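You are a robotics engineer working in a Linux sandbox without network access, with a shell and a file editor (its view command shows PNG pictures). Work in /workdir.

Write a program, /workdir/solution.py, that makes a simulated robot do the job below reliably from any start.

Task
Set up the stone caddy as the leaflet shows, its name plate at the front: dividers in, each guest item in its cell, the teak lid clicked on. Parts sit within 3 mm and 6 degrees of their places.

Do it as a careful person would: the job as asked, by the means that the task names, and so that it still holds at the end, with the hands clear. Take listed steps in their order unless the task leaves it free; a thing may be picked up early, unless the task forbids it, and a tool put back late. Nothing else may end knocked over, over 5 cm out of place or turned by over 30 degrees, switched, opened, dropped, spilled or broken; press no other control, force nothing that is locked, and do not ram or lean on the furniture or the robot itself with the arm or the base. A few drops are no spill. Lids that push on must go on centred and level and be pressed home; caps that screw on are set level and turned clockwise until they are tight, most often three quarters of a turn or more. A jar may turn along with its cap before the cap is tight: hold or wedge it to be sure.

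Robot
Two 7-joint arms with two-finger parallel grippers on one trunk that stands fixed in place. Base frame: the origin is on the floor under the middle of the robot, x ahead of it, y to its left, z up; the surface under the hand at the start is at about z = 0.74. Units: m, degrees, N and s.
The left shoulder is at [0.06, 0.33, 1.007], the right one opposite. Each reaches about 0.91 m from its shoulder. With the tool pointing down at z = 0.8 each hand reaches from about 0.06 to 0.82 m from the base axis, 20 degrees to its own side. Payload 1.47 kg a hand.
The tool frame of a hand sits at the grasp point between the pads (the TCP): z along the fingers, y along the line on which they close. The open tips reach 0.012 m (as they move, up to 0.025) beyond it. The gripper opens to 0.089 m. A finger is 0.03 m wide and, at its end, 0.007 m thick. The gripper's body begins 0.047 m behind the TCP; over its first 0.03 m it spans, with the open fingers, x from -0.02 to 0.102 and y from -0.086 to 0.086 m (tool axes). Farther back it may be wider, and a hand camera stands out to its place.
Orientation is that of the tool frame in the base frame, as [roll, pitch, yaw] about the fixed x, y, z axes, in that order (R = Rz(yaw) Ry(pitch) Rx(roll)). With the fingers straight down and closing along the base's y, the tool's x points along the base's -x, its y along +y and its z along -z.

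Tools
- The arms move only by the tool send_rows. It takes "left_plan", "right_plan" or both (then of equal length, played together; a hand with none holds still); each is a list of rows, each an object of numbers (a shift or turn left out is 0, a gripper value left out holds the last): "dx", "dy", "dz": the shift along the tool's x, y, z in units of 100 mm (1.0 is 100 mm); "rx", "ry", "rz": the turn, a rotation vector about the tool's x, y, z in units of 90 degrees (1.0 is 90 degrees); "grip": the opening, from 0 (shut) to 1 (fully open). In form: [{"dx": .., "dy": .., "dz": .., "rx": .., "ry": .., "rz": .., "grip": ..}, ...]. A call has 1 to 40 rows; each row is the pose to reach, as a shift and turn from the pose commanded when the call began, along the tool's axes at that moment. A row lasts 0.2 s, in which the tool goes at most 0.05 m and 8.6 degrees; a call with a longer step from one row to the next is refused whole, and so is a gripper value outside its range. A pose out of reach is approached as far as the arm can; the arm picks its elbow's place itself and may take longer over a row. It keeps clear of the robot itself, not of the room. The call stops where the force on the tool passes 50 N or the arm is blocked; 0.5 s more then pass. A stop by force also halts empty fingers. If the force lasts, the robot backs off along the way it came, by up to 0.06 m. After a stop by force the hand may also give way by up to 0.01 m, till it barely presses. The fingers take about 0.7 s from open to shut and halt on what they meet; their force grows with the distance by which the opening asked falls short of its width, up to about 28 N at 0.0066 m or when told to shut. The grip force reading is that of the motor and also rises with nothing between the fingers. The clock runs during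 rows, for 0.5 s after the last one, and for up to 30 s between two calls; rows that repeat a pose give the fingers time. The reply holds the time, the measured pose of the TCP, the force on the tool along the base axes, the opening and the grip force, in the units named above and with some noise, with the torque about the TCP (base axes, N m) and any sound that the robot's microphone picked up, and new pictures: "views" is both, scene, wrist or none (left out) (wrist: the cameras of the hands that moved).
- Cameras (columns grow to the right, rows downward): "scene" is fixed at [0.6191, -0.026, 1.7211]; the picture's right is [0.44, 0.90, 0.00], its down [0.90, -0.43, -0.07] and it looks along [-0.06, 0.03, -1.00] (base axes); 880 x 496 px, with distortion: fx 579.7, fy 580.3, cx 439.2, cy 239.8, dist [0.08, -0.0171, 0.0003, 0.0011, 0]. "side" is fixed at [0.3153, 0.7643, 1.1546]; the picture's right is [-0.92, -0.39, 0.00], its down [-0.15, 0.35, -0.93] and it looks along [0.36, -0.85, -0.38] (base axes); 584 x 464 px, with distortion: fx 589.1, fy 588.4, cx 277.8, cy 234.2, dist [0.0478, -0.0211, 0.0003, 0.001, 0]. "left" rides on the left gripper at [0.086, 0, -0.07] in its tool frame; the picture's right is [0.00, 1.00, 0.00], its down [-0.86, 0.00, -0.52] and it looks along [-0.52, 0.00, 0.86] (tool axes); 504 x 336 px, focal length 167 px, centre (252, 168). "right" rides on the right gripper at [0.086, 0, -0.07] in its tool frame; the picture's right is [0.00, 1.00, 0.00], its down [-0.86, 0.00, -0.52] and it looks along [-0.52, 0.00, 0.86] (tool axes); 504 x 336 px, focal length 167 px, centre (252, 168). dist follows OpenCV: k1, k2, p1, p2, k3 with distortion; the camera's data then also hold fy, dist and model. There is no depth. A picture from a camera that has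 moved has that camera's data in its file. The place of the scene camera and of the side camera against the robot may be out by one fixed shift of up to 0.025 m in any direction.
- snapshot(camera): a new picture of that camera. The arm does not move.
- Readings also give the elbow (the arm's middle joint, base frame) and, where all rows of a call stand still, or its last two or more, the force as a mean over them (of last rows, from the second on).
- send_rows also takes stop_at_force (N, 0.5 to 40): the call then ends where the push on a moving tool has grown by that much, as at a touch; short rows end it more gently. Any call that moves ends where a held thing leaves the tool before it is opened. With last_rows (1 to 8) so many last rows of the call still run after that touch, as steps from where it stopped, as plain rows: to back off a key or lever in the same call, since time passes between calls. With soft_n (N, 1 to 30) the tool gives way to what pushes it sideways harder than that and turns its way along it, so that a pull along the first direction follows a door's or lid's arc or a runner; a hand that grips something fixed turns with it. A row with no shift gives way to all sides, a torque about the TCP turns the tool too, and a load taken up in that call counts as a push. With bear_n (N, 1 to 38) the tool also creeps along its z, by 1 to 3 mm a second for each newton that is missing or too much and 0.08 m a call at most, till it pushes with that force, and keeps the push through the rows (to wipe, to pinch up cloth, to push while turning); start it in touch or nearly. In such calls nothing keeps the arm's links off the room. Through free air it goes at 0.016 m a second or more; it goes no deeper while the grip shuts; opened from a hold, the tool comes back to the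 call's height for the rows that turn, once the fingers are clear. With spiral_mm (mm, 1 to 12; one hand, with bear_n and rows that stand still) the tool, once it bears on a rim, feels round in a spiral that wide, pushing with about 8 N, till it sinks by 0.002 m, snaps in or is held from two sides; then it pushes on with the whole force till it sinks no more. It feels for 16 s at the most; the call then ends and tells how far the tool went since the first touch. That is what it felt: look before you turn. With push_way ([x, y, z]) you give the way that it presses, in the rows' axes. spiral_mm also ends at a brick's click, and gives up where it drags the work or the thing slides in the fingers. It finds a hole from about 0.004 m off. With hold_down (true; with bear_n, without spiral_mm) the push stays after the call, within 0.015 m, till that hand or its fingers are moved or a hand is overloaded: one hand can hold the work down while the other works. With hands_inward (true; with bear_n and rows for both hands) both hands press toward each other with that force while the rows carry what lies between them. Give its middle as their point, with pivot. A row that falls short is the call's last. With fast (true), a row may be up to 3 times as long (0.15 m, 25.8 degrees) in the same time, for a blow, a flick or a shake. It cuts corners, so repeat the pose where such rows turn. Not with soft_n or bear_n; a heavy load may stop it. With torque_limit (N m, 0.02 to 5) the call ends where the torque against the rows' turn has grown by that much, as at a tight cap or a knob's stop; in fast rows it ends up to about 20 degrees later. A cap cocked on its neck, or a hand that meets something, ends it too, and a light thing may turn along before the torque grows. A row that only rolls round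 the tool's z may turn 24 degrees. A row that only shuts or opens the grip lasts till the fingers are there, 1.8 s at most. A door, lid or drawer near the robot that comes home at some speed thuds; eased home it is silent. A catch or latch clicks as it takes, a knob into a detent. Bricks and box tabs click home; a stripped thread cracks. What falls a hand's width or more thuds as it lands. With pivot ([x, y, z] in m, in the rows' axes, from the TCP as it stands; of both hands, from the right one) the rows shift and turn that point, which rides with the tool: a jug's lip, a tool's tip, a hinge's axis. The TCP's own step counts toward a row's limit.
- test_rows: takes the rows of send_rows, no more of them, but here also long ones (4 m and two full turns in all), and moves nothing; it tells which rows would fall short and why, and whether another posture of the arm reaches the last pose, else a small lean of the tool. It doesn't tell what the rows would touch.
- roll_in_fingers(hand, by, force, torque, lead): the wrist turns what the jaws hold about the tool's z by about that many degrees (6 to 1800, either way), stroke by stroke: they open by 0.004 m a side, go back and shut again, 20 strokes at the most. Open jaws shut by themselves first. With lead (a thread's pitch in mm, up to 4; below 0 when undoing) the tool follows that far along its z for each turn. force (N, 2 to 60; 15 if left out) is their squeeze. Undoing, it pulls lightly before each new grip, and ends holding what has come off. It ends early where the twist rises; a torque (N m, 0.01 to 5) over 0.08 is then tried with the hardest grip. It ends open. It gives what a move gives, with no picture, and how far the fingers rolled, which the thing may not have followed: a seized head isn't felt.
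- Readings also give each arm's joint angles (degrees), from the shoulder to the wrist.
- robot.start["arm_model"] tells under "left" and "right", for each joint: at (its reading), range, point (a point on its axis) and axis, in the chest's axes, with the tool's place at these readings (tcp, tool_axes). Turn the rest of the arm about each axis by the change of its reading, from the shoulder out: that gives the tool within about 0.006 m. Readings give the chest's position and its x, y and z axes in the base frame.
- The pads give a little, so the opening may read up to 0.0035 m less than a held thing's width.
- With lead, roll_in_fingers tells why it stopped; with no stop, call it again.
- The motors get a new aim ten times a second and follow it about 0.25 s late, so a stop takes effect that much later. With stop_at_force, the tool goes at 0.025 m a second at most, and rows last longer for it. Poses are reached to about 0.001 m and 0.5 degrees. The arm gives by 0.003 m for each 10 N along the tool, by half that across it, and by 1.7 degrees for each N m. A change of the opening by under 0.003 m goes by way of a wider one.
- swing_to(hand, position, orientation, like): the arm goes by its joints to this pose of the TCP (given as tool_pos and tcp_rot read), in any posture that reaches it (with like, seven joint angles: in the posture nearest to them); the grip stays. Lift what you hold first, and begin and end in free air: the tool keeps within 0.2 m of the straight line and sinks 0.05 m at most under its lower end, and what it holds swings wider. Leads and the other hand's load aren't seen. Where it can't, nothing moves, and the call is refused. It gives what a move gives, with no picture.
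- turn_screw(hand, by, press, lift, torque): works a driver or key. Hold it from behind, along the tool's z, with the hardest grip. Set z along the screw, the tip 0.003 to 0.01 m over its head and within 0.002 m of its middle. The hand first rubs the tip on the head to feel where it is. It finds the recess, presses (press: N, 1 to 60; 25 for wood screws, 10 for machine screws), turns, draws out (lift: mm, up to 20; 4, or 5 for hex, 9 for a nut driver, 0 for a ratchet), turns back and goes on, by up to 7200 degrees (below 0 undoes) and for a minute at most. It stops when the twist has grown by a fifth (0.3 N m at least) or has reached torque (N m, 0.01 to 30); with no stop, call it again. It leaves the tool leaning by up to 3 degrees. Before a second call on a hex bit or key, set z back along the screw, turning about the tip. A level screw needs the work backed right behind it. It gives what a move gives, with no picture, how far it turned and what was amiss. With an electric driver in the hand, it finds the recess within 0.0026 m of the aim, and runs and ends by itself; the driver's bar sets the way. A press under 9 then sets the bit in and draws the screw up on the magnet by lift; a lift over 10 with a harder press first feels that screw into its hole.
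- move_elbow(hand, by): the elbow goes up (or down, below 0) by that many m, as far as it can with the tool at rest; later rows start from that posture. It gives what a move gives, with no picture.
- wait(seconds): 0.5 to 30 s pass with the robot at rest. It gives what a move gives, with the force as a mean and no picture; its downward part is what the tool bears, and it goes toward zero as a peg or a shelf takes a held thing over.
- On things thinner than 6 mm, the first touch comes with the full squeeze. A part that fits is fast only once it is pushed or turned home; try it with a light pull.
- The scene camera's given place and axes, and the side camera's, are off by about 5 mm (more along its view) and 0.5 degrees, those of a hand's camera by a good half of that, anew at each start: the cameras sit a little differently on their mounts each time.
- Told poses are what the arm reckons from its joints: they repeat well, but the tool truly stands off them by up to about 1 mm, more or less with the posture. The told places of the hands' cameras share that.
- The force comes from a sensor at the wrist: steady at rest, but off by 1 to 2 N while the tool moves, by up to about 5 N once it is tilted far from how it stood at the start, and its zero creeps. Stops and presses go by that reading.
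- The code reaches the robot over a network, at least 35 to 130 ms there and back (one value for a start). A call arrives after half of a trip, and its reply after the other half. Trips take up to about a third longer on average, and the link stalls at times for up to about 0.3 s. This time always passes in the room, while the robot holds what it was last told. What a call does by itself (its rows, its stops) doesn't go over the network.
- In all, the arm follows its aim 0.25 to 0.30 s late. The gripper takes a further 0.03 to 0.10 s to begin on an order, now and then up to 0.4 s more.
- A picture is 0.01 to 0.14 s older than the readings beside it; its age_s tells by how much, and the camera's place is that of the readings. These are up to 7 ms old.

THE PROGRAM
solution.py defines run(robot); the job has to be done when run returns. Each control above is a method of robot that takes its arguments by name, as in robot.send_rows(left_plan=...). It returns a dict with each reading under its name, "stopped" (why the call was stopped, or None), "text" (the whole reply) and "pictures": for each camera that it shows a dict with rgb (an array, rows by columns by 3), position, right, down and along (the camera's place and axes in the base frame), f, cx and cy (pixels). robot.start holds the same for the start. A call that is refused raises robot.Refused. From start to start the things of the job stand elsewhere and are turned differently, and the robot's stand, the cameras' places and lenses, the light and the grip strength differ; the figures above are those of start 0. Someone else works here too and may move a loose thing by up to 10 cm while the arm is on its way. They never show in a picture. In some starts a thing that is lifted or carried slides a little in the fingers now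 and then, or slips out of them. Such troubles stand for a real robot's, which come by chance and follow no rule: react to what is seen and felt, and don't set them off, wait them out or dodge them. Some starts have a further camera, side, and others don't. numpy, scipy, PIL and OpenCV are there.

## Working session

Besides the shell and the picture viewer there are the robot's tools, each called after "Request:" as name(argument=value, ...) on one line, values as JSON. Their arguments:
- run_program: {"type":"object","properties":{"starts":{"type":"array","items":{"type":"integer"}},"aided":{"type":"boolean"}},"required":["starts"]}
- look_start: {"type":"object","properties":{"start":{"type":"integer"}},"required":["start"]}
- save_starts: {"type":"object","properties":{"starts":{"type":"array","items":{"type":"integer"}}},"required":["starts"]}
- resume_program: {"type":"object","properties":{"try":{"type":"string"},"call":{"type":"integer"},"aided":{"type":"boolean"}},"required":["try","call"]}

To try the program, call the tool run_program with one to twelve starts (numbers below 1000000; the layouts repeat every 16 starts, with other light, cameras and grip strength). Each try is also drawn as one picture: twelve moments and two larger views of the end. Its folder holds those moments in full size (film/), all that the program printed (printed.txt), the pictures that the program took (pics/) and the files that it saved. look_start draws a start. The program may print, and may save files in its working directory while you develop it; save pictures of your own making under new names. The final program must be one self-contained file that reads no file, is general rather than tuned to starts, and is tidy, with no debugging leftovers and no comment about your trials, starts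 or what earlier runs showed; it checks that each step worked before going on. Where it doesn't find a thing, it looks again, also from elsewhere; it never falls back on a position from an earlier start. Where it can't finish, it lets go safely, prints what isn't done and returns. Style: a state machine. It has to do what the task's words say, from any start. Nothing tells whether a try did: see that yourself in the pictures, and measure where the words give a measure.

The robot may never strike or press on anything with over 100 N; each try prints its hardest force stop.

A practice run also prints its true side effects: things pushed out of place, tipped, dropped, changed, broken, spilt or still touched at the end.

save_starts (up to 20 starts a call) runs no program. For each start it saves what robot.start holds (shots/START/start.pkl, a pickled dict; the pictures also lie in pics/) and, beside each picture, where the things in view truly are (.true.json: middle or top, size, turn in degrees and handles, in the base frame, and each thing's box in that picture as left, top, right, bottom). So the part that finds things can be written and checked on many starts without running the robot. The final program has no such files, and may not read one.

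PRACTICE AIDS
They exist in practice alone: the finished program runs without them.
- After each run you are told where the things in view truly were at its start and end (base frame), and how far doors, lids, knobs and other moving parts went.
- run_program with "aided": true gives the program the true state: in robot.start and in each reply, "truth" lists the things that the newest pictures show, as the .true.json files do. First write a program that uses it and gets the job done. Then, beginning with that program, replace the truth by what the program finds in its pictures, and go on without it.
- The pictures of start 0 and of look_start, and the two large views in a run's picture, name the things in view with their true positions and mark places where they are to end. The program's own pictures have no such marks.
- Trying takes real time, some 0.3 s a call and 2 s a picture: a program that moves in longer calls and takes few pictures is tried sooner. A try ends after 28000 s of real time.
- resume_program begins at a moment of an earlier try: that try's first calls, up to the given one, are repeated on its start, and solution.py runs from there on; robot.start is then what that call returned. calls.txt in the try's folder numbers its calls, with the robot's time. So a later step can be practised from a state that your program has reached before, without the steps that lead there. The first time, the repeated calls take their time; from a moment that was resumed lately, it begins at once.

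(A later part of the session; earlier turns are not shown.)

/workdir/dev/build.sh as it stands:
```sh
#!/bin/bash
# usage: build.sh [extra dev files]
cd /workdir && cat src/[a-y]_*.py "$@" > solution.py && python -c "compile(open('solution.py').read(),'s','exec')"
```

Request:
run_program(starts=[200,201,202,203,204,205,206,207,208,209,210,211])

```text
start 200: the program ran to its end; ended at 717 s after 330 calls; force stops 0; side effects: none; picture: runs/039_start200/film.png
truly, at the start (base frame, m): stone caddy middle [0.623, -0.084, 0.76], turned -94.0 degrees; long divider middle [0.501, 0.059, 0.766], turned -79.0 degrees; short divider middle [0.545, 0.068, 0.766], turned -79.0 degrees; short divider middle [0.589, 0.077, 0.766], turned -79.0 degrees; guest shampoo bottle middle [0.438, -0.255, 0.786], turned -177.0 degrees; guest body lotion bottle middle [0.626, -0.431, 0.786], turned -113.0 degrees; guest shower gel bottle middle [0.435, -0.323, 0.786], turned 58.0 degrees; bath salts box middle [0.701, -0.206, 0.769], turned -17.0 degrees; shower cap box middle [0.485, -0.068, 0.769], turned -149.0 degrees; cotton jar middle [0.8, -0.297, 0.766], turned 87.0 degrees; teak lid middle [0.528, -0.268, 0.747], turned 64.0 degrees; divider stand middle [0.545, 0.068, 0.748], turned -79.0 degrees
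truly, at the end (base frame, m): stone caddy middle [0.621, -0.085, 0.76], turned -91.0 degrees; long divider middle [0.621, -0.085, 0.774], turned -91.0 degrees; short divider middle [0.621, -0.062, 0.774], turned 179.0 degrees; short divider middle [0.621, -0.107, 0.774], turned 179.0 degrees; guest shampoo bottle middle [0.647, -0.04, 0.8], turned -133.0 degrees; guest body lotion bottle middle [0.644, -0.086, 0.8], turned -39.0 degrees; guest shower gel bottle middle [0.644, -0.131, 0.8], turned -3.0 degrees; bath salts box middle [0.599, -0.04, 0.783], turned 179.0 degrees; shower cap box middle [0.598, -0.129, 0.783], turned -1.0 degrees; cotton jar middle [0.6, -0.084, 0.78], turned -95.0 degrees; teak lid middle [0.6, -0.084, 0.807], turned -136.0 degrees
The caddy is set up.

start 201: the program ran to its end; ended at 856 s after 385 calls; force stops 0; side effects: none; picture: runs/039_start201/film.png
truly, at the start (base frame, m): stone caddy middle [0.766, 0.102, 0.76], turned -87.0 degrees; long divider middle [0.636, 0.308, 0.766], turned -59.0 degrees; short divider middle [0.675, 0.331, 0.766], turned -59.0 degrees; short divider middle [0.713, 0.354, 0.766], turned -59.0 degrees; guest shampoo bottle middle [0.63, -0.134, 0.786], turned 165.0 degrees; guest body lotion bottle middle [0.75, -0.172, 0.786], turned -58.0 degrees; guest shower gel bottle middle [0.493, -0.074, 0.786], turned 172.0 degrees; bath salts box middle [0.508, -0.185, 0.769], turned 57.0 degrees; shower cap box middle [0.622, 0.08, 0.769], turned 73.0 degrees; cotton jar middle [0.645, -0.306, 0.766], turned 17.0 degrees; teak lid middle [0.531, 0.069, 0.747], turned -177.0 degrees
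truly, at the end (base frame, m): stone caddy middle [0.539, 0.061, 0.76], turned -90.0 degrees; long divider middle [0.539, 0.061, 0.774], turned -90.0 degrees; short divider middle [0.539, 0.083, 0.774], turned 0.0 degrees; short divider middle [0.539, 0.039, 0.774], turned 0.0 degrees; guest shampoo bottle middle [0.563, 0.106, 0.8], turned -150.0 degrees; guest body lotion bottle middle [0.562, 0.061, 0.8], turned -14.0 degrees; guest shower gel bottle middle [0.562, 0.015, 0.8], turned 82.0 degrees; bath salts box middle [0.518, 0.105, 0.783], turned -180.0 degrees; shower cap box middle [0.517, 0.017, 0.783], turned -90.0 degrees; cotton jar middle [0.518, 0.06, 0.78], turned -164.0 degrees; teak lid middle [0.518, 0.06, 0.807], turned 28.0 degrees
The caddy is set up.

start 202: the program ran to its end; ended at 832 s after 393 calls; force stops 0; side effects: none; picture: runs/039_start202/film.png
truly, at the start (base frame, m): stone caddy middle [0.602, 0.014, 0.76], turned -75.0 degrees; long divider middle [0.572, 0.182, 0.766], turned -63.0 degrees; short divider middle [0.612, 0.203, 0.766], turned -63.0 degrees; short divider middle [0.652, 0.223, 0.766], turned -63.0 degrees; guest shampoo bottle middle [0.722, 0.015, 0.786], turned 179.0 degrees; guest body lotion bottle middle [0.778, -0.262, 0.786], turned 36.0 degrees; guest shower gel bottle middle [0.669, -0.317, 0.786], turned -153.0 degrees; bath salts box middle [0.758, -0.128, 0.769], turned 32.0 degrees; shower cap box middle [0.488, 0.007, 0.769], turned 72.0 degrees; cotton jar middle [0.635, -0.135, 0.766], turned 173.0 degrees; teak lid middle [0.507, -0.162, 0.747], turned -35.0 degrees; divider stand middle [0.612, 0.203, 0.748], turned -63.0 degrees
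truly, at the end (base frame, m): stone caddy middle [0.565, 0.022, 0.76], turned -89.0 degrees; long divider middle [0.564, 0.022, 0.774], turned -89.0 degrees; short divider middle [0.564, 0.044, 0.774], turned 0.0 degrees; short divider middle [0.565, -0.001, 0.774], turned 0.0 degrees; guest shampoo bottle middle [0.584, 0.068, 0.8], turned -105.0 degrees; guest body lotion bottle middle [0.587, 0.021, 0.8], turned 36.0 degrees; guest shower gel bottle middle [0.587, -0.023, 0.8], turned 147.0 degrees; bath salts box middle [0.541, 0.067, 0.783], turned 180.0 degrees; shower cap box middle [0.543, -0.024, 0.783], turned -90.0 degrees; cotton jar middle [0.543, 0.022, 0.78], turned -22.0 degrees; teak lid middle [0.543, 0.022, 0.807], turned 130.0 degrees
The caddy is set up.

start 203: the program ran to its end; ended at 1037 s after 515 calls; force stops 1, the hardest at 50 N; side effects: none; picture: runs/039_start203/film.png
truly, at the start (base frame, m): stone caddy middle [0.761, 0.189, 0.76], turned 99.0 degrees; long divider middle [0.593, 0.378, 0.766], turned -61.0 degrees; short divider middle [0.632, 0.4, 0.766], turned -61.0 degrees; short divider middle [0.671, 0.422, 0.766], turned -61.0 degrees; guest shampoo bottle middle [0.582, 0.124, 0.786], turned 174.0 degrees; guest body lotion bottle middle [0.725, 0.025, 0.786], turned -52.0 degrees; guest shower gel bottle middle [0.497, -0.178, 0.786], turned -95.0 degrees; bath salts box middle [0.597, 0.264, 0.769], turned -164.0 degrees; shower cap box middle [0.458, 0.088, 0.769], turned 39.0 degrees; cotton jar middle [0.796, 0.06, 0.766], turned -97.0 degrees; teak lid middle [0.534, -0.058, 0.747], turned -76.0 degrees; divider stand middle [0.632, 0.4, 0.748], turned -61.0 degrees
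truly, at the end (base frame, m): stone caddy middle [0.679, 0.2, 0.76], turned -91.0 degrees; long divider middle [0.679, 0.199, 0.774], turned -91.0 degrees; short divider middle [0.679, 0.222, 0.774], turned -1.0 degrees; short divider middle [0.679, 0.177, 0.774], turned -1.0 degrees; guest shampoo bottle middle [0.702, 0.245, 0.8], turned -127.0 degrees; guest body lotion bottle middle [0.704, 0.2, 0.8], turned -84.0 degrees; guest shower gel bottle middle [0.702, 0.155, 0.8], turned -108.0 degrees; bath salts box middle [0.657, 0.244, 0.783], turned 179.0 degrees; shower cap box middle [0.657, 0.156, 0.783], turned 89.0 degrees; cotton jar middle [0.659, 0.199, 0.78], turned -81.0 degrees; teak lid middle [0.659, 0.199, 0.807], turned -63.0 degrees; divider stand middle [0.632, 0.4, 0.748], turned -61.0 degrees
Setback: the teak lid does not go home
Setback: the caddy is not where it was
Setback: the teak lid does not go home
Setback: the teak lid does not go home
The caddy is set up.

start 204: the program ran to its end; ended at 784 s after 360 calls; force stops 0; side effects: none; picture: runs/039_start204/film.png
truly, at the start (base frame, m): stone caddy middle [0.596, 0.085, 0.76], turned -179.0 degrees; long divider middle [0.505, 0.273, 0.766], turned -74.0 degrees; short divider middle [0.548, 0.286, 0.766], turned -74.0 degrees; short divider middle [0.591, 0.298, 0.766], turned -74.0 degrees; guest shampoo bottle middle [0.501, -0.023, 0.786], turned -33.0 degrees; guest body lotion bottle middle [0.732, 0.016, 0.786], turned 23.0 degrees; guest shower gel bottle middle [0.756, -0.337, 0.786], turned 64.0 degrees; bath salts box middle [0.727, -0.082, 0.769], turned 4.0 degrees; shower cap box middle [0.706, -0.179, 0.769], turned -162.0 degrees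; cotton jar middle [0.6, -0.067, 0.766], turned 133.0 degrees; teak lid middle [0.424, 0.009, 0.747], turned 147.0 degrees; divider stand middle [0.548, 0.286, 0.748], turned -74.0 degrees
truly, at the end (base frame, m): stone caddy middle [0.54, 0.055, 0.76], turned -91.0 degrees; long divider middle [0.54, 0.055, 0.774], turned -91.0 degrees; short divider middle [0.54, 0.033, 0.774], turned -1.0 degrees; short divider middle [0.54, 0.077, 0.774], turned -1.0 degrees; guest shampoo bottle middle [0.563, 0.099, 0.8], turned -5.0 degrees; guest body lotion bottle middle [0.562, 0.054, 0.8], turned -8.0 degrees; guest shower gel bottle middle [0.561, 0.009, 0.8], turned 3.0 degrees; bath salts box middle [0.517, 0.1, 0.783], turned 179.0 degrees; shower cap box middle [0.517, 0.01, 0.783], turned -1.0 degrees; cotton jar middle [0.517, 0.055, 0.78], turned -78.0 degrees; teak lid middle [0.517, 0.055, 0.807], turned 10.0 degrees; divider stand middle [0.546, 0.285, 0.748], turned -74.0 degrees
The caddy is set up.

start 205: the program ran to its end; ended at 1097 s after 474 calls; force stops 0; side effects: none; picture: runs/039_start205/film.png
truly, at the start (base frame, m): stone caddy middle [0.682, 0.036, 0.76], turned 71.0 degrees; long divider middle [0.567, 0.262, 0.766], turned -68.0 degrees; short divider middle [0.609, 0.279, 0.766], turned -68.0 degrees; short divider middle [0.651, 0.296, 0.766], turned -68.0 degrees; guest shampoo bottle middle [0.496, 0.039, 0.786], turned 170.0 degrees; guest body lotion bottle middle [0.486, -0.152, 0.786], turned -101.0 degrees; guest shower gel bottle middle [0.717, -0.233, 0.786], turned -175.0 degrees; bath salts box middle [0.493, -0.059, 0.769], turned 66.0 degrees; shower cap box middle [0.605, -0.173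, 0.769], turned -88.0 degrees; cotton jar middle [0.727, -0.308, 0.766], turned -105.0 degrees; teak lid middle [0.556, -0.115, 0.747], turned 5.0 degrees; divider stand middle [0.609, 0.279, 0.748], turned -68.0 degrees
truly, at the end (base frame, m): stone caddy middle [0.519, 0.082, 0.76], turned -89.0 degrees; long divider middle [0.519, 0.082, 0.774], turned -89.0 degrees; short divider middle [0.519, 0.104, 0.774], turned -180.0 degrees; short divider middle [0.519, 0.06, 0.774], turned 0.0 degrees; guest shampoo bottle middle [0.542, 0.127, 0.8], turned 170.0 degrees; guest body lotion bottle middle [0.543, 0.082, 0.8], turned -70.0 degrees; guest shower gel bottle middle [0.543, 0.037, 0.8], turned 111.0 degrees; bath salts box middle [0.496, 0.128, 0.783], turned -179.0 degrees; shower cap box middle [0.497, 0.037, 0.783], turned 91.0 degrees; cotton jar middle [0.497, 0.083, 0.78], turned -122.0 degrees; teak lid middle [0.497, 0.083, 0.807], turned 156.0 degrees; divider stand middle [0.609, 0.279, 0.748], turned -68.0 degrees
Setback: the left hand was stopped: stopped in row 18 (left hand): the held thing left the tool; the commanded pose is now the measured one
Setback: the right hand was stopped: stopped in row 11 (right hand): the held thing left the tool; the commanded pose is now the measured one
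The caddy is set up.

start 206: the program ran to its end; ended at 785 s after 351 calls; force stops 0; side effects: none; picture: runs/039_start206/film.png
truly, at the start (base frame, m): stone caddy middle [0.642, 0.043, 0.76], turned 59.0 degrees; long divider middle [0.6, 0.313, 0.766], turned -127.0 degrees; short divider middle [0.636, 0.286, 0.766], turned -127.0 degrees; short divider middle [0.672, 0.259, 0.766], turned -127.0 degrees; guest shampoo bottle middle [0.767, 0.037, 0.786], turned 105.0 degrees; guest body lotion bottle middle [0.53, -0.219, 0.786], turned 81.0 degrees; guest shower gel bottle middle [0.63, -0.28, 0.786], turned -60.0 degrees; bath salts box middle [0.649, -0.199, 0.769], turned 109.0 degrees; shower cap box middle [0.473, -0.244, 0.769], turned -170.0 degrees; cotton jar middle [0.508, 0.075, 0.766], turned 150.0 degrees; teak lid middle [0.638, -0.095, 0.747], turned -8.0 degrees; divider stand middle [0.636, 0.286, 0.748], turned -127.0 degrees
truly, at the end (base frame, m): stone caddy middle [0.56, 0.018, 0.76], turned -90.0 degrees; long divider middle [0.56, 0.018, 0.774], turned 91.0 degrees; short divider middle [0.561, -0.005, 0.774], turned -179.0 degrees; short divider middle [0.56, 0.04, 0.774], turned -180.0 degrees; guest shampoo bottle middle [0.581, 0.064, 0.8], turned 167.0 degrees; guest body lotion bottle middle [0.583, 0.017, 0.8], turned 66.0 degrees; guest shower gel bottle middle [0.585, -0.027, 0.8], turned -119.0 degrees; bath salts box middle [0.538, 0.063, 0.783], turned -90.0 degrees; shower cap box middle [0.538, -0.028, 0.783], turned 0.0 degrees; cotton jar middle [0.538, 0.018, 0.78], turned -12.0 degrees; teak lid middle [0.538, 0.018, 0.807], turned -173.0 degrees
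Setback: the cotton jar is not where it was
The caddy is set up.

start 207: the program ran to its end; ended at 690 s after 321 calls; force stops 0; side effects: none; picture: runs/039_start207/film.png
truly, at the start (base frame, m): stone caddy middle [0.674, 0.043, 0.76], turned -170.0 degrees; long divider middle [0.629, 0.233, 0.766], turned -106.0 degrees; short divider middle [0.672, 0.22, 0.766], turned -106.0 degrees; short divider middle [0.715, 0.207, 0.766], turned -106.0 degrees; guest shampoo bottle middle [0.564, -0.235, 0.786], turned -76.0 degrees; guest body lotion bottle middle [0.514, -0.126, 0.786], turned 34.0 degrees; guest shower gel bottle middle [0.644, -0.351, 0.786], turned -171.0 degrees; bath salts box middle [0.43, -0.051, 0.769], turned 128.0 degrees; shower cap box middle [0.72, -0.227, 0.769], turned 164.0 degrees; cotton jar middle [0.416, -0.196, 0.766], turned 18.0 degrees; teak lid middle [0.632, -0.149, 0.747], turned -105.0 degrees
truly, at the end (base frame, m): stone caddy middle [0.561, 0.016, 0.76], turned -90.0 degrees; long divider middle [0.561, 0.016, 0.774], turned 90.0 degrees; short divider middle [0.561, 0.039, 0.774], turned 179.0 degrees; short divider middle [0.561, -0.006, 0.774], turned 179.0 degrees; guest shampoo bottle middle [0.585, 0.062, 0.8], turned -31.0 degrees; guest body lotion bottle middle [0.582, 0.018, 0.8], turned 65.0 degrees; guest shower gel bottle middle [0.582, -0.028, 0.8], turned 129.0 degrees; bath salts box middle [0.539, 0.061, 0.783], turned -90.0 degrees; shower cap box middle [0.539, -0.028, 0.783], turned 0.0 degrees; cotton jar middle [0.539, 0.019, 0.78], turned -176.0 degrees; teak lid middle [0.539, 0.019, 0.807], turned 60.0 degrees
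Setback: the bath salts is not where it was
The caddy is set up.

start 208: the program ran to its end; ended at 796 s after 361 calls; force stops 0; side effects: none; picture: runs/039_start208/film.png
truly, at the start (base frame, m): stone caddy middle [0.625, 0.125, 0.76], turned -39.0 degrees; long divider middle [0.543, 0.318, 0.766], turned -86.0 degrees; short divider middle [0.587, 0.321, 0.766], turned -86.0 degrees; short divider middle [0.632, 0.325, 0.766], turned -86.0 degrees; guest shampoo bottle middle [0.452, 0.104, 0.786], turned -179.0 degrees; guest body lotion bottle middle [0.439, -0.028, 0.786], turned -90.0 degrees; guest shower gel bottle middle [0.673, -0.151, 0.786], turned 167.0 degrees; bath salts box middle [0.778, -0.168, 0.769], turned -146.0 degrees; shower cap box middle [0.627, -0.283, 0.769], turned 92.0 degrees; cotton jar middle [0.595, -0.037, 0.766], turned -38.0 degrees; teak lid middle [0.521, -0.047, 0.747], turned 37.0 degrees; divider stand middle [0.587, 0.321, 0.748], turned -86.0 degrees
truly, at the end (base frame, m): stone caddy middle [0.522, 0.08, 0.76], turned -89.0 degrees; long divider middle [0.522, 0.08, 0.774], turned -90.0 degrees; short divider middle [0.522, 0.058, 0.774], turned 0.0 degrees; short divider middle [0.522, 0.102, 0.774], turned 0.0 degrees; guest shampoo bottle middle [0.545, 0.125, 0.8], turned -109.0 degrees; guest body lotion bottle middle [0.546, 0.081, 0.8], turned -74.0 degrees; guest shower gel bottle middle [0.546, 0.036, 0.8], turned 93.0 degrees; bath salts box middle [0.499, 0.125, 0.783], turned 0.0 degrees; shower cap box middle [0.501, 0.035, 0.783], turned -89.0 degrees; cotton jar middle [0.5, 0.08, 0.78], turned 112.0 degrees; teak lid middle [0.5, 0.08, 0.807], turned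 -82.0 degrees; divider stand middle [0.588, 0.321, 0.748], turned -86.0 degrees
The caddy is set up.

start 209: the program ran to its end; ended at 880 s after 423 calls; force stops 0; side effects: none; picture: runs/039_start209/film.png
truly, at the start (base frame, m): stone caddy middle [0.608, -0.014, 0.76], turned -96.0 degrees; long divider middle [0.486, 0.222, 0.766], turned -116.0 degrees; short divider middle [0.527, 0.203, 0.766], turned -116.0 degrees; short divider middle [0.567, 0.183, 0.766], turned -116.0 degrees; guest shampoo bottle middle [0.585, -0.168, 0.786], turned -139.0 degrees; guest body lotion bottle middle [0.366, -0.262, 0.786], turned -23.0 degrees; guest shower gel bottle middle [0.419, -0.195, 0.786], turned 147.0 degrees; bath salts box middle [0.386, 0.002, 0.769], turned 8.0 degrees; shower cap box middle [0.501, -0.15, 0.769], turned 14.0 degrees; cotton jar middle [0.481, -0.397, 0.766], turned 5.0 degrees; teak lid middle [0.498, -0.232, 0.747], turned -60.0 degrees; divider stand middle [0.527, 0.203, 0.748], turned -116.0 degrees
truly, at the end (base frame, m): stone caddy middle [0.557, 0.004, 0.76], turned -90.0 degrees; long divider middle [0.558, 0.004, 0.774], turned 91.0 degrees; short divider middle [0.557, 0.026, 0.774], turned -180.0 degrees; short divider middle [0.558, -0.019, 0.774], turned -180.0 degrees; guest shampoo bottle middle [0.579, 0.049, 0.8], turned -94.0 degrees; guest body lotion bottle middle [0.581, 0.004, 0.8], turned 23.0 degrees; guest shower gel bottle middle [0.58, -0.041, 0.8], turned 73.0 degrees; bath salts box middle [0.535, 0.047, 0.783], turned -90.0 degrees; shower cap box middle [0.534, -0.04, 0.783], turned -180.0 degrees; cotton jar middle [0.536, 0.004, 0.78], turned -166.0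 degrees; teak lid middle [0.536, 0.004, 0.807], turned 105.0 degrees; divider stand middle [0.526, 0.203, 0.748], turned -117.0 degrees
Setback: the first short divider does not go home
Setback: the first short divider does not go home
Setback: the right hand was stopped: stopped in row 20 (right hand): the held thing left the tool; the commanded pose is now the measured one
The caddy is set up.

start 210: the program ran to its end; ended at 825 s after 378 calls; force stops 0; side effects: none; picture: runs/039_start210/film.png
truly, at the start (base frame, m): stone caddy middle [0.591, 0.058, 0.76], turned 11.0 degrees; long divider middle [0.577, 0.296, 0.766], turned -102.0 degrees; short divider middle [0.621, 0.286, 0.766], turned -102.0 degrees; short divider middle [0.665, 0.277, 0.766], turned -102.0 degrees; guest shampoo bottle middle [0.756, -0.182, 0.786], turned 65.0 degrees; guest body lotion bottle middle [0.513, -0.052, 0.786], turned -136.0 degrees; guest shower gel bottle middle [0.668, -0.375, 0.786], turned 51.0 degrees; bath salts box middle [0.748, 0.028, 0.769], turned 3.0 degrees; shower cap box middle [0.431, -0.033, 0.769], turned -87.0 degrees; cotton jar middle [0.563, 0.176, 0.766], turned -39.0 degrees; teak lid middle [0.615, -0.08, 0.747], turned -129.0 degrees; divider stand middle [0.621, 0.286, 0.748], turned -102.0 degrees
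truly, at the end (base frame, m): stone caddy middle [0.537, 0.04, 0.76], turned -89.0 degrees; long divider middle [0.538, 0.04, 0.774], turned 91.0 degrees; short divider middle [0.538, 0.018, 0.774], turned -179.0 degrees; short divider middle [0.537, 0.062, 0.774], turned -179.0 degrees; guest shampoo bottle middle [0.559, 0.086, 0.8], turned 111.0 degrees; guest body lotion bottle middle [0.561, 0.04, 0.8], turned -111.0 degrees; guest shower gel bottle middle [0.562, -0.004, 0.8], turned -9.0 degrees; bath salts box middle [0.513, 0.084, 0.783], turned -179.0 degrees; shower cap box middle [0.514, -0.004, 0.783], turned 91.0 degrees; cotton jar middle [0.515, 0.04, 0.78], turned 156.0 degrees; teak lid middle [0.515, 0.04, 0.807], turned 67.0 degrees
The caddy is set up.

start 211: the program ran to its end; ended at 718 s after 335 calls; force stops 0; side effects: none; picture: runs/039_start211/film.png
truly, at the start (base frame, m): stone caddy middle [0.596, -0.046, 0.76], turned -96.0 degrees; long divider middle [0.541, 0.12, 0.766], turned -74.0 degrees; short divider middle [0.585, 0.132, 0.766], turned -74.0 degrees; short divider middle [0.628, 0.144, 0.766], turned -74.0 degrees; guest shampoo bottle middle [0.679, -0.42, 0.786], turned 117.0 degrees; guest body lotion bottle middle [0.695, -0.211, 0.786], turned -108.0 degrees; guest shower gel bottle middle [0.74, -0.071, 0.786], turned 29.0 degrees; bath salts box middle [0.599, -0.251, 0.769], turned -102.0 degrees; shower cap box middle [0.671, -0.313, 0.769], turned -142.0 degrees; cotton jar middle [0.466, -0.173, 0.766], turned -20.0 degrees; teak lid middle [0.535, -0.186, 0.747], turned -176.0 degrees; divider stand middle [0.585, 0.132, 0.748], turned -74.0 degrees
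truly, at the end (base frame, m): stone caddy middle [0.542, -0.062, 0.76], turned -90.0 degrees; long divider middle [0.542, -0.062, 0.774], turned -90.0 degrees; short divider middle [0.542, -0.084, 0.774], turned 0.0 degrees; short divider middle [0.542, -0.04, 0.774], turned 0.0 degrees; guest shampoo bottle middle [0.565, -0.016, 0.8], turned -168.0 degrees; guest body lotion bottle middle [0.565, -0.063, 0.8], turned -63.0 degrees; guest shower gel bottle middle [0.562, -0.107, 0.8], turned -47.0 degrees; bath salts box middle [0.52, -0.017, 0.783], turned 90.0 degrees; shower cap box middle [0.52, -0.107, 0.783], turned 0.0 degrees; cotton jar middle [0.52, -0.061, 0.78], turned 145.0 degrees; teak lid middle [0.52, -0.061, 0.807], turned 79.0 degrees
The caddy is set up.
```

```bash
cd /workdir; ls runs/039_start203 runs/039_start203/film; cat runs/039_start203/printed.txt; ls runs/039_start203/pics | grep png | tail -42 | tr '\n' ' '; grep -v 'send_rows$' runs/039_start203/calls.txt | tail -30 | tr '\n' ';'
```

```text
runs/039_start203:
calls.txt
film
film.png
pics
printed.txt
solution.py

runs/039_start203/film:
00_0s.png
01_50s.png
02_99s.png
03_142s.png
04_226s.png
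05_333s.png
06_476s.png
07_607s.png
08_703s.png
09_794s.png
10_938s.png
11_1037s.png
Setback: the teak lid does not go home
Setback: the caddy is not where it was
Setback: the teak lid does not go home
Setback: the teak lid does not go home
The caddy is set up.
261_left.png 268_left.png 271_scene.png 274_left.png 277_left.png 284_left.png 294_left.png 297_scene.png 300_left.png 303_left.png 310_left.png 320_left.png 323_scene.png 326_left.png 329_left.png 342_scene.png 345_left.png 348_left.png 355_left.png 365_left.png 368_scene.png 371_left.png 374_left.png 381_left.png 415_left.png 424_scene.png 428_left.png 430_left.png 432_left.png 435_left.png 438_left.png 446_left.png 478_left.png 514_scene.png 518_left.png 520_left.png 522_left.png 525_left.png 528_left.png 536_left.png 551_left.png 562_scene.png 58 154.7 s swing_to;59 154.8 s snapshot;93 236.0 s swing_to;94 236.1 s snapshot;118 285.0 s swing_to;119 285.1 s snapshot;141 332.6 s swing_to;142 332.6 s snapshot;166 384.6 s swing_to;167 384.7 s snapshot;184 423.6 s swing_to;185 423.7 s snapshot;209 475.7 s swing_to;210 475.7 s snapshot;233 527.5 s swing_to;234 527.6 s snapshot;258 576.2 s swing_to;259 576.2 s snapshot;283 625.5 s swing_to;284 625.6 s snapshot;301 665.1 s swing_to;302 665.1 s snapshot;326 714.5 s swing_to;327 714.6 s snapshot;380 802.8 s swing_to;381 802.8 s snapshot;467 945.6 s swing_to;468 945.6 s snapshot;514 1036.7 s swing_to;515 1036.8 s snapshot;
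```

View /workdir/runs/039_start203/film.png

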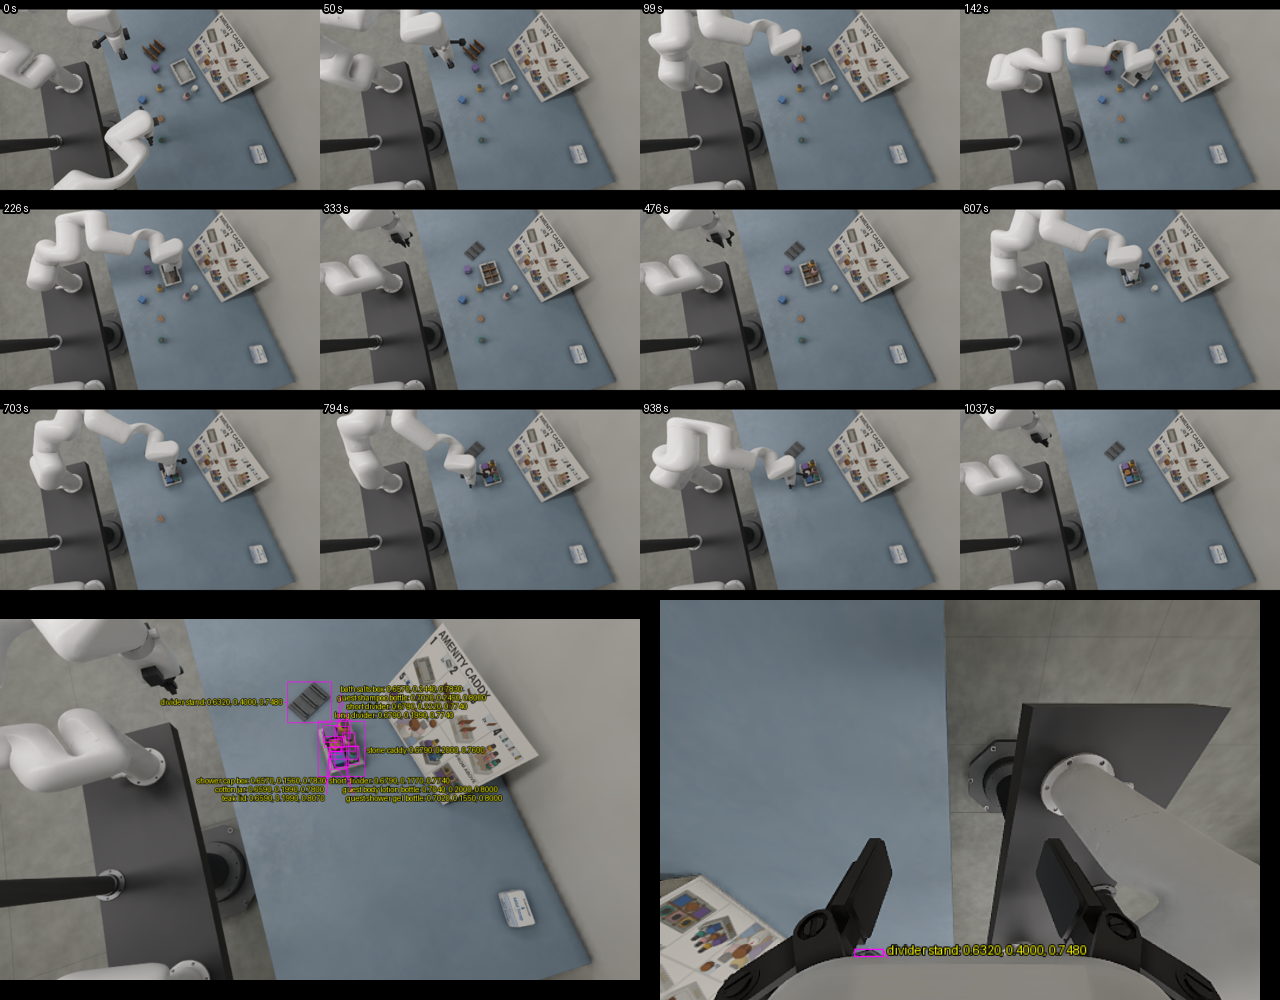

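```bash
cd /workdir; python - <<'EOF'
import cv2,numpy as np
ims=[cv2.resize(cv2.imread('runs/039_start203/pics/%d_left.png'%n)[60:260,152:352],None,fx=2,fy=2,interpolation=cv2.INTER_CUBIC) for n in (365,381,415,446,478,536)]
cv2.imwrite('dev/out/a.png',np.vstack([np.hstack(ims[:3]),np.hstack(ims[3:])]))
EOF
dev/build.sh dev/dbg.py
```

```text
(no output)
```

View /workdir/dev/out/a.png

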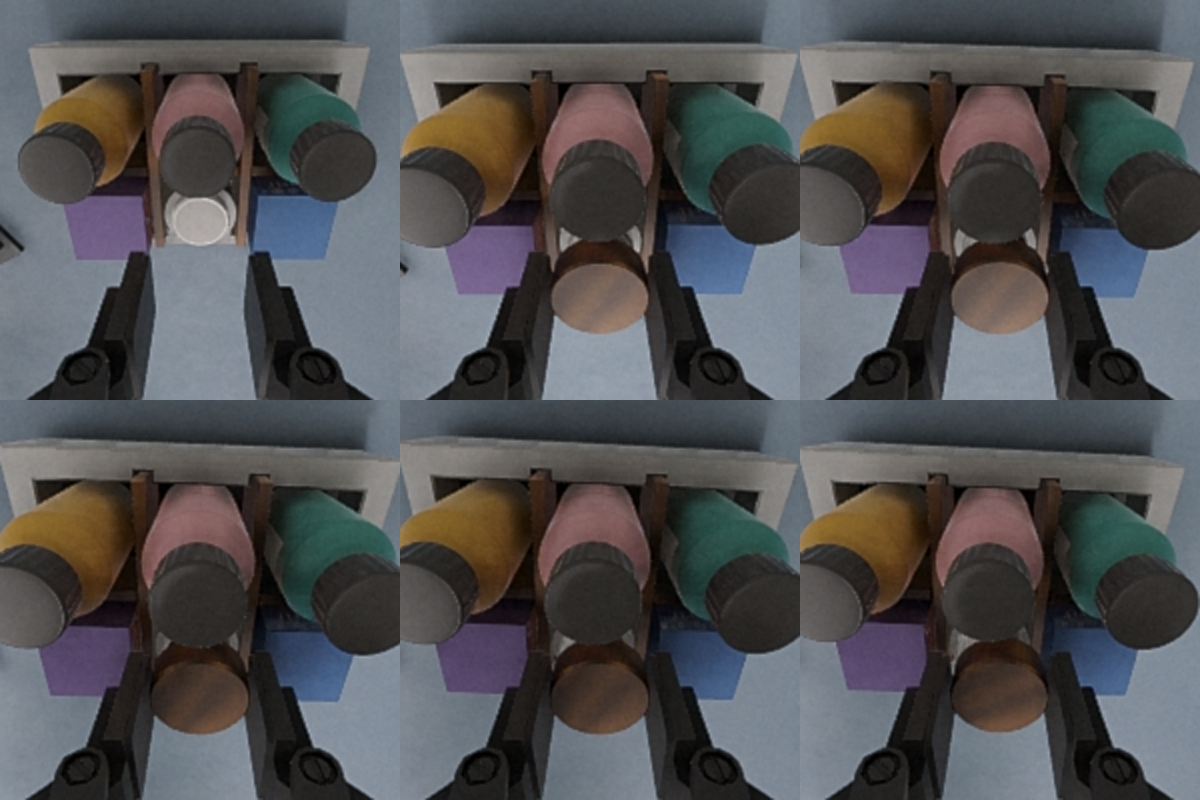

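Request:
run_program(starts=[203,209], aided=true)

```text
start 203: the program ran to its end; ended at 900 s after 406 calls; force stops 0; side effects: none; picture: runs/040_start203/film.png
truly, at the start (base frame, m): stone caddy middle [0.761, 0.189, 0.76], turned 99.0 degrees; long divider middle [0.593, 0.378, 0.766], turned -61.0 degrees; short divider middle [0.632, 0.4, 0.766], turned -61.0 degrees; short divider middle [0.671, 0.422, 0.766], turned -61.0 degrees; guest shampoo bottle middle [0.582, 0.124, 0.786], turned 174.0 degrees; guest body lotion bottle middle [0.725, 0.025, 0.786], turned -52.0 degrees; guest shower gel bottle middle [0.497, -0.178, 0.786], turned -95.0 degrees; bath salts box middle [0.597, 0.264, 0.769], turned -164.0 degrees; shower cap box middle [0.458, 0.088, 0.769], turned 39.0 degrees; cotton jar middle [0.796, 0.06, 0.766], turned -97.0 degrees; teak lid middle [0.534, -0.058, 0.747], turned -76.0 degrees; divider stand middle [0.632, 0.4, 0.748], turned -61.0 degrees
truly, at the end (base frame, m): stone caddy middle [0.68, 0.197, 0.76], turned -91.0 degrees; long divider middle [0.68, 0.197, 0.774], turned -91.0 degrees; short divider middle [0.68, 0.22, 0.774], turned -1.0 degrees; short divider middle [0.679, 0.175, 0.774], turned -1.0 degrees; guest shampoo bottle middle [0.702, 0.243, 0.8], turned -127.0 degrees; guest body lotion bottle middle [0.704, 0.198, 0.8], turned -83.0 degrees; guest shower gel bottle middle [0.701, 0.152, 0.8], turned -111.0 degrees; bath salts box middle [0.659, 0.243, 0.783], turned 179.0 degrees; shower cap box middle [0.656, 0.152, 0.783], turned 89.0 degrees; cotton jar middle [0.658, 0.197, 0.78], turned -67.0 degrees; teak lid middle [0.658, 0.197, 0.807], turned -29.0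 degrees; divider stand middle [0.631, 0.4, 0.748], turned -61.0 degrees
The caddy is set up.

start 209: the program ran to its end; ended at 681 s after 316 calls; force stops 0; side effects: none; picture: runs/040_start209/film.png
truly, at the start (base frame, m): stone caddy middle [0.608, -0.014, 0.76], turned -96.0 degrees; long divider middle [0.486, 0.222, 0.766], turned -116.0 degrees; short divider middle [0.527, 0.203, 0.766], turned -116.0 degrees; short divider middle [0.567, 0.183, 0.766], turned -116.0 degrees; guest shampoo bottle middle [0.585, -0.168, 0.786], turned -139.0 degrees; guest body lotion bottle middle [0.366, -0.262, 0.786], turned -23.0 degrees; guest shower gel bottle middle [0.419, -0.195, 0.786], turned 147.0 degrees; bath salts box middle [0.386, 0.002, 0.769], turned 8.0 degrees; shower cap box middle [0.501, -0.15, 0.769], turned 14.0 degrees; cotton jar middle [0.481, -0.397, 0.766], turned 5.0 degrees; teak lid middle [0.498, -0.232, 0.747], turned -60.0 degrees; divider stand middle [0.527, 0.203, 0.748], turned -116.0 degrees
truly, at the end (base frame, m): stone caddy middle [0.559, 0.004, 0.76], turned -90.0 degrees; long divider middle [0.559, 0.004, 0.774], turned 90.0 degrees; short divider middle [0.559, -0.019, 0.774], turned 180.0 degrees; short divider middle [0.559, 0.027, 0.774], turned 180.0 degrees; guest shampoo bottle middle [0.581, 0.049, 0.8], turned -94.0 degrees; guest body lotion bottle middle [0.581, 0.004, 0.8], turned 22.0 degrees; guest shower gel bottle middle [0.582, -0.041, 0.8], turned 72.0 degrees; bath salts box middle [0.537, 0.048, 0.783], turned -91.0 degrees; shower cap box middle [0.536, -0.04, 0.783], turned 180.0 degrees; cotton jar middle [0.537, 0.004, 0.78], turned -161.0 degrees; teak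 lid middle [0.537, 0.004, 0.807], turned 104.0 degrees; divider stand middle [0.526, 0.203, 0.748], turned -116.0 degrees
The caddy is set up.
```

```bash
cd /workdir; python - <<'EOF'
L=[l.split() for l in open('runs/039_start203/calls.txt') if l[0].isdigit()]
p=0;o=[]
for l in L:
    t=float(l[1])
    if int(l[0])>=301: o.append('%s:%.1f%s'%(l[0],t-p,'' if l[3]=='send_rows' else l[3][:2]))
    p=t
print(' '.join(o))
EOF
head -3 runs/039_start203/calls.txt; cat runs/039_start203/pics/415_left.json | cut -c1-600; grep -h "passe\|50 N\|backed" runs/*/log.txt | cut -c1-220 | head; grep -e 'lower teak' -e 'track cotton' -e 'track caddy' runs/040_start203/log.txt | tail -8
```

```text
301:2.2sw 302:0.0sn 303:5.4 304:2.6 305:1.0 306:3.8 307:1.2 308:1.0 309:0.9 310:1.3 311:1.0 312:1.7 313:1.5 314:3.9 315:1.0 316:2.0 317:1.8 318:4.6 319:3.1 320:1.2 321:1.0 322:1.2 323:0.8 324:1.0 325:4.4 326:2.0sw 327:0.1sn 328:5.4 329:3.0 330:1.0 331:4.0 332:1.2 333:1.0 334:0.9 335:1.4 336:1.0 337:1.6 338:1.4 339:4.3 340:1.0 341:2.0 342:1.8 343:1.9 344:1.7 345:1.9 346:2.1 347:1.2 348:1.2 349:1.5 350:1.2 351:1.2 352:1.2 353:1.2 354:1.2 355:1.5 356:1.2 357:1.2 358:1.4 359:1.2 360:1.2 361:1.6 362:1.2 363:1.2 364:1.2 365:1.2 366:1.2 367:1.4 368:1.2 369:1.2 370:1.0 371:0.8 372:1.9 373:1.0 374:1.3 375:3.2 376:2.5 377:1.1 378:1.2 379:4.2 380:2.4sw 381:0.0sn 382:5.2 383:4.6 384:1.6 385:1.0 386:4.7 387:1.0 388:4.7 389:1.0 390:7.2 391:1.8 392:1.0 393:4.1 394:1.2 395:1.0 396:0.9 397:1.4 398:1.0 399:1.9 400:1.4 401:3.1 402:1.0 403:2.0 404:1.8 405:1.8 406:2.0 407:1.2 408:1.2 409:1.4 410:1.2 411:1.2 412:1.5 413:1.2 414:1.2 415:1.3 416:1.2 417:1.2 418:1.3 419:1.2 420:1.2 421:1.4 422:1.2 423:1.2 424:1.4 425:1.2 426:1.2 427:1.5 428:1.2 429:1.2 430:1.0 431:0.8 432:1.9 433:1.0 434:2.0 435:1.8 436:1.8 437:1.2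 438:1.2 439:1.2 440:1.3 441:1.2 442:1.3 443:1.2 444:1.2 445:1.3 446:1.2 447:1.2 448:1.3 449:1.2 450:1.2 451:1.3 452:1.2 453:1.3 454:1.3 455:1.2 456:1.2 457:1.4 458:1.2 459:1.2 460:1.0 461:0.8 462:3.2 463:2.7 464:1.0 465:1.4 466:4.3 467:2.2sw 468:0.0sn 469:5.3 470:4.6 471:1.6 472:1.0 473:4.7 474:1.0 475:4.7 476:1.0 477:8.0 478:1.8 479:1.1 480:4.0 481:1.2 482:1.0 483:0.9 484:1.5 485:1.0 486:1.8 487:1.4 488:3.3 489:1.0 490:2.0 491:1.8 492:2.4 493:1.2 494:1.2 495:1.7 496:1.2 497:1.2 498:1.5 499:1.2 500:1.5 501:1.3 502:1.2 503:0.8 504:1.1 505:2.5 506:2.5 507:1.0 508:1.1 509:1.0 510:1.0 511:1.0 512:1.2 513:4.4 514:2.2sw 515:0.1sn
1 3.4 s send_rows
2 7.6 s swing_to
3 10.2 s send_rows
{"position": [0.7449, 0.199, 0.9189], "right": [0.0179, -0.9998, 0.0051], "down": [-0.8567, -0.0127, 0.5157], "along": [-0.5155, -0.0136, -0.8568], "f": 166.6, "cx": 252.0, "cy": 168.0, "age_s": 0.09}
1334 #474   ! send_rows stopped in row 5 (left hand): the force on the tool passed its limit at 51 N (the readings are from after the stop); the commanded pose is now the measured one {'stops so far': '3, the hardest at 
1334 #474   EXC Setback('the left hand was stopped: stopped in row 5 (left hand): the force on the tool passed its limit at 51 N (the readings are from after the stop); the commanded pose is now the measured one')
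1476 #540   ! send_rows stopped in row 6 (right hand): the force on the tool passed its limit at 50 N (the readings are from after the stop); the commanded pose is now the measured one {'stops so far': '5, the hardest at
1476 #540   EXC Setback('the right hand was stopped: stopped in row 6 (right hand): the force on the tool passed its limit at 50 N (the readings are from after the stop); the commanded pose is now the measured one')
1487 #547   ! send_rows stopped in row 5 (right hand): the force on the tool passed its limit at 50 N (the readings are from after the stop); the commanded pose is now the measured one {'stops so far': '6, the hardest at
1487 #547   EXC Setback('the right hand was stopped: stopped in row 5 (right hand): the force on the tool passed its limit at 50 N (the readings are from after the stop); the commanded pose is now the measured one')
1500 #555   ! send_rows stopped in row 2 (right hand): the force on the tool passed its limit at 50 N (the readings are from after the stop); the commanded pose is now the measured one {'stops so far': '7, the hardest at
1500 #555   EXC Setback('the right hand was stopped: stopped in row 2 (right hand): the force on the tool passed its limit at 50 N (the readings are from after the stop); the commanded pose is now the measured one')
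1552 #580   ! send_rows stopped in row 5 (right hand): the force on the tool passed its limit at 50 N (the readings are from after the stop); the commanded pose is now the measured one {'stops so far': '8, the hardest at
1552 #580   EXC Setback('the right hand was stopped: stopped in row 5 (right hand): the force on the tool passed its limit at 50 N (the readings are from after the stop); the commanded pose is now the measured one')
804 #352 track caddy [0.23 -0.48 -0.00] [0.00 0.00 0.29] 72 78
824 #363 track cotton jar [0.22 -0.67 2.08] [0.59 2.43 -0.00] 91 104
824 #363 track cotton jar [-0.09 -0.81 0.00] [0.00 0.00 0.00] 90 106
858 #379 track caddy [-0.09 -0.09 0.00] [-0.00 -0.00 -0.07] 78 154
858 #379 track cotton jar [0.06 -0.12 -0.00] [0.00 0.00 -0.00] 6 7
869 #385 lower teak lid at [0.57 -0.23 -6.65] [-0.00 0.10 0.11]
873 #388 lower teak lid at [0.37 -0.33 -6.55] [0.00 -0.00 0.11]
876 #390 lower teak lid at [0.77 -0.33 -2.65] [-0.00 0.10 0.11]
```

```bash
cd /workdir; python - <<'EOF'
import re,difflib
def dur(r):
    L=[l.split() for l in open('runs/%s/calls.txt'%r) if l[0].isdigit()]; p=0;o=[]
    for l in L:
        t=float(l[1]); o.append((int(l[0]),t-p,l[3])); p=t
    return o
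def segs(o):
    s=[[]]
    for c in o:
        s[-1].append(c)
        if c[2]=='snapshot': s.append([])
    return s
a,b=segs(dur('039_start203')),segs(dur('040_start203'))
for x,y in zip(a[:15],b[:15]):
    if len(x)!=len(y) or max(abs(p[1]-q[1]) for p,q in zip(x,y))>0.45:
        print(x[0][0],' '.join('%.1f'%c[1] for c in x)); print(y[0][0],' '.join('%.1f'%c[1] for c in y)); print()
EOF
grep -h '> [pis]' runs/040_start203/log.txt | grep -v survey | cut -c1-50 | tr '\n' ';'
```

```text
6 9.2 4.4 1.0 7.1 1.0 4.8 2.4 1.0 4.7 0.8 1.8 0.1
6 10.6 4.4 1.0 8.5 1.0 4.8 2.4 1.0 4.7 1.4 1.0 4.8 4.6 1.0 1.0 6.4 4.6 1.2 1.0 4.3 1.0 4.3 1.0 4.1 1.0 11.7 2.8 1.1 3.7 1.2 1.0 0.9 1.6 1.0 1.6 1.4 3.9 2.5 1.0 1.4 3.4 2.1 0.1

18 5.9 4.6 0.8 1.0 4.1 1.1 4.2 1.1 4.0 1.0 10.5 2.8 1.0 3.8 1.2 1.0 0.9 1.6 1.0 1.6 1.4 3.9 2.7 1.0 1.4 3.5 2.1 0.0
49 5.3 4.4 1.0 8.2 1.0 4.7 2.4 1.0 4.7 1.4 1.0 4.8 4.6 1.0 1.0 6.1 3.8 1.0 1.3 2.1 1.2 4.6 2.8 1.0 1.0 4.7 1.0 2.2 0.0

46 6.2 3.7 1.0 1.3 2.0 1.2 4.6 2.8 1.0 1.2 4.7 1.0 1.9 0.1
78 5.3 4.6 0.8 1.1 8.1 1.0 4.1 4.3 0.1

60 5.5 4.6 1.2 1.0 4.3 1.0 4.3 1.0 4.1 1.0 8.9 1.4 1.0 3.7 1.3 1.0 0.9 1.8 1.0 1.2 1.4 4.3 1.0 2.0 1.8 1.8 4.6 1.6 1.0 1.4 1.0 1.0 4.5 3.6 0.1
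87 5.1 4.6 1.2 1.0 4.3 1.0 4.3 1.0 4.3 1.0 8.3 1.4 1.0 3.7 1.2 1.0 1.0 1.8 1.0 1.2 1.4 4.3 1.0 2.0 1.8 4.6 1.7 1.0 1.4 1.0 1.0 4.5 3.6 0.1

95 5.6 1.6 1.0 3.7 1.2 1.0 1.0 1.8 1.0 1.2 1.4 4.7 1.0 2.0 1.8 4.6 2.2 1.2 1.4 1.6 0.8 1.0 4.1 2.0 0.1
121 5.5 1.6 1.0 4.2 1.3 1.0 0.9 1.8 1.1 1.2 1.4 4.6 1.0 2.0 1.8 1.8 4.3 1.2 1.2 1.3 1.2 1.2 4.3 1.1 1.5 0.9 1.0 4.1 2.0 0.0

120 5.9 1.8 1.0 4.0 1.2 1.0 0.9 1.8 1.0 1.0 1.4 4.7 1.0 1.9 4.6 3.5 1.0 1.4 1.0 1.0 4.5 1.9 0.0
151 5.5 1.8 1.0 4.0 1.2 1.0 0.9 2.1 1.0 1.2 1.4 4.6 1.0 2.0 1.8 4.7 3.4 1.0 1.4 1.0 1.0 4.5 1.9 0.1

143 5.7 3.2 1.0 3.9 1.2 1.0 1.0 1.4 1.0 1.7 1.4 4.6 1.0 1.9 1.8 1.8 4.7 3.5 1.2 1.5 0.8 1.0 4.1 1.6 0.1
175 5.7 3.2 1.0 4.1 1.2 1.0 1.0 1.4 1.1 1.9 1.4 4.5 1.0 2.1 1.8 1.8 1.8 1.8 4.6 3.6 1.0 1.4 0.8 1.0 4.1 1.8 0.1

168 6.2 2.4 1.0 4.2 1.0 1.0 0.9 3.2 1.1 1.7 1.2 4.0 1.3 1.2 2.2 4.0 2.3 0.1
202 7.0 2.3 1.9 4.1 1.2 1.0 0.9 3.3 1.0 1.7 1.4 4.0 1.2 1.0 2.2 4.1 2.3 0.1

186 5.6 2.2 1.0 4.0 1.2 1.0 0.9 1.5 1.0 1.7 1.4 4.1 1.0 2.0 1.8 1.8 4.6 3.5 1.0 1.4 0.8 1.0 4.1 3.4 0.0
220 5.5 2.2 1.0 3.8 1.2 1.0 0.9 1.7 1.0 1.7 1.4 4.1 1.0 2.0 1.9 1.8 4.4 1.2 3.9 1.0 1.6 0.8 1.0 4.2 3.3 0.1

235 5.3 1.2 1.0 3.7 1.2 1.0 0.9 1.6 1.0 1.6 1.4 3.7 1.0 2.0 1.8 1.9 4.6 3.2 1.0 1.4 0.8 1.1 4.1 2.1 0.0
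270 5.3 1.3 1.0 3.5 1.2 1.0 1.0 1.6 1.0 1.6 1.4 3.9 1.0 2.0 1.8 1.8 1.8 1.9 4.6 3.4 1.0 1.4 0.8 1.1 4.1 2.1 0.0

303 5.4 2.6 1.0 3.8 1.2 1.0 0.9 1.3 1.0 1.7 1.5 3.9 1.0 2.0 1.8 4.6 3.1 1.2 1.0 1.2 0.8 1.0 4.4 2.0 0.1
340 5.5 2.6 1.0 3.8 1.2 1.0 1.0 1.2 1.0 1.7 1.5 3.9 1.0 2.0 1.8 1.8 1.8 4.6 2.8 1.2 1.0 1.2 0.8 1.0 4.4 2.0 0.1

96 #30 > pick_to_shift bath salts left;124 #41 > put_right bath salts left;124 #41 > set_down bath salts left;185 #63 > slide None left;275 #96 > pick_to_insert long divider left;298 #107 > insert long divider left;326 #120 > pick_to_insert first short divider left;347 #131 > insert first short divider left;383 #150 > pick_to_insert second short divider lef;404 #161 > insert second short divider left;432 #174 > pick_to_insert shampoo left;456 #185 > insert shampoo left;489 #201 > pick_to_shift body lotion left;515 #212 > put_right body lotion left;515 #212 > set_down body lotion left;529 #219 > pick_to_insert body lotion left;551 #230 > insert body lotion left;583 #245 > pick_to_insert shower gel left;606 #256 > insert shower gel left;635 #269 > pick_to_insert bath salts left;655 #280 > insert bath salts left;688 #296 > pick_to_insert shower cap left;708 #307 > insert shower cap left;737 #321 > pick_to_shift cotton jar left;761 #332 > put_right cotton jar left;761 #332 > set_down cotton jar left;777 #339 > pick_to_insert cotton jar left;799 #350 > insert cotton jar left;830 #366 > pick_to_insert teak lid left;852 #377 > insert teak lid left;882 #395 > press teak lid left;
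```

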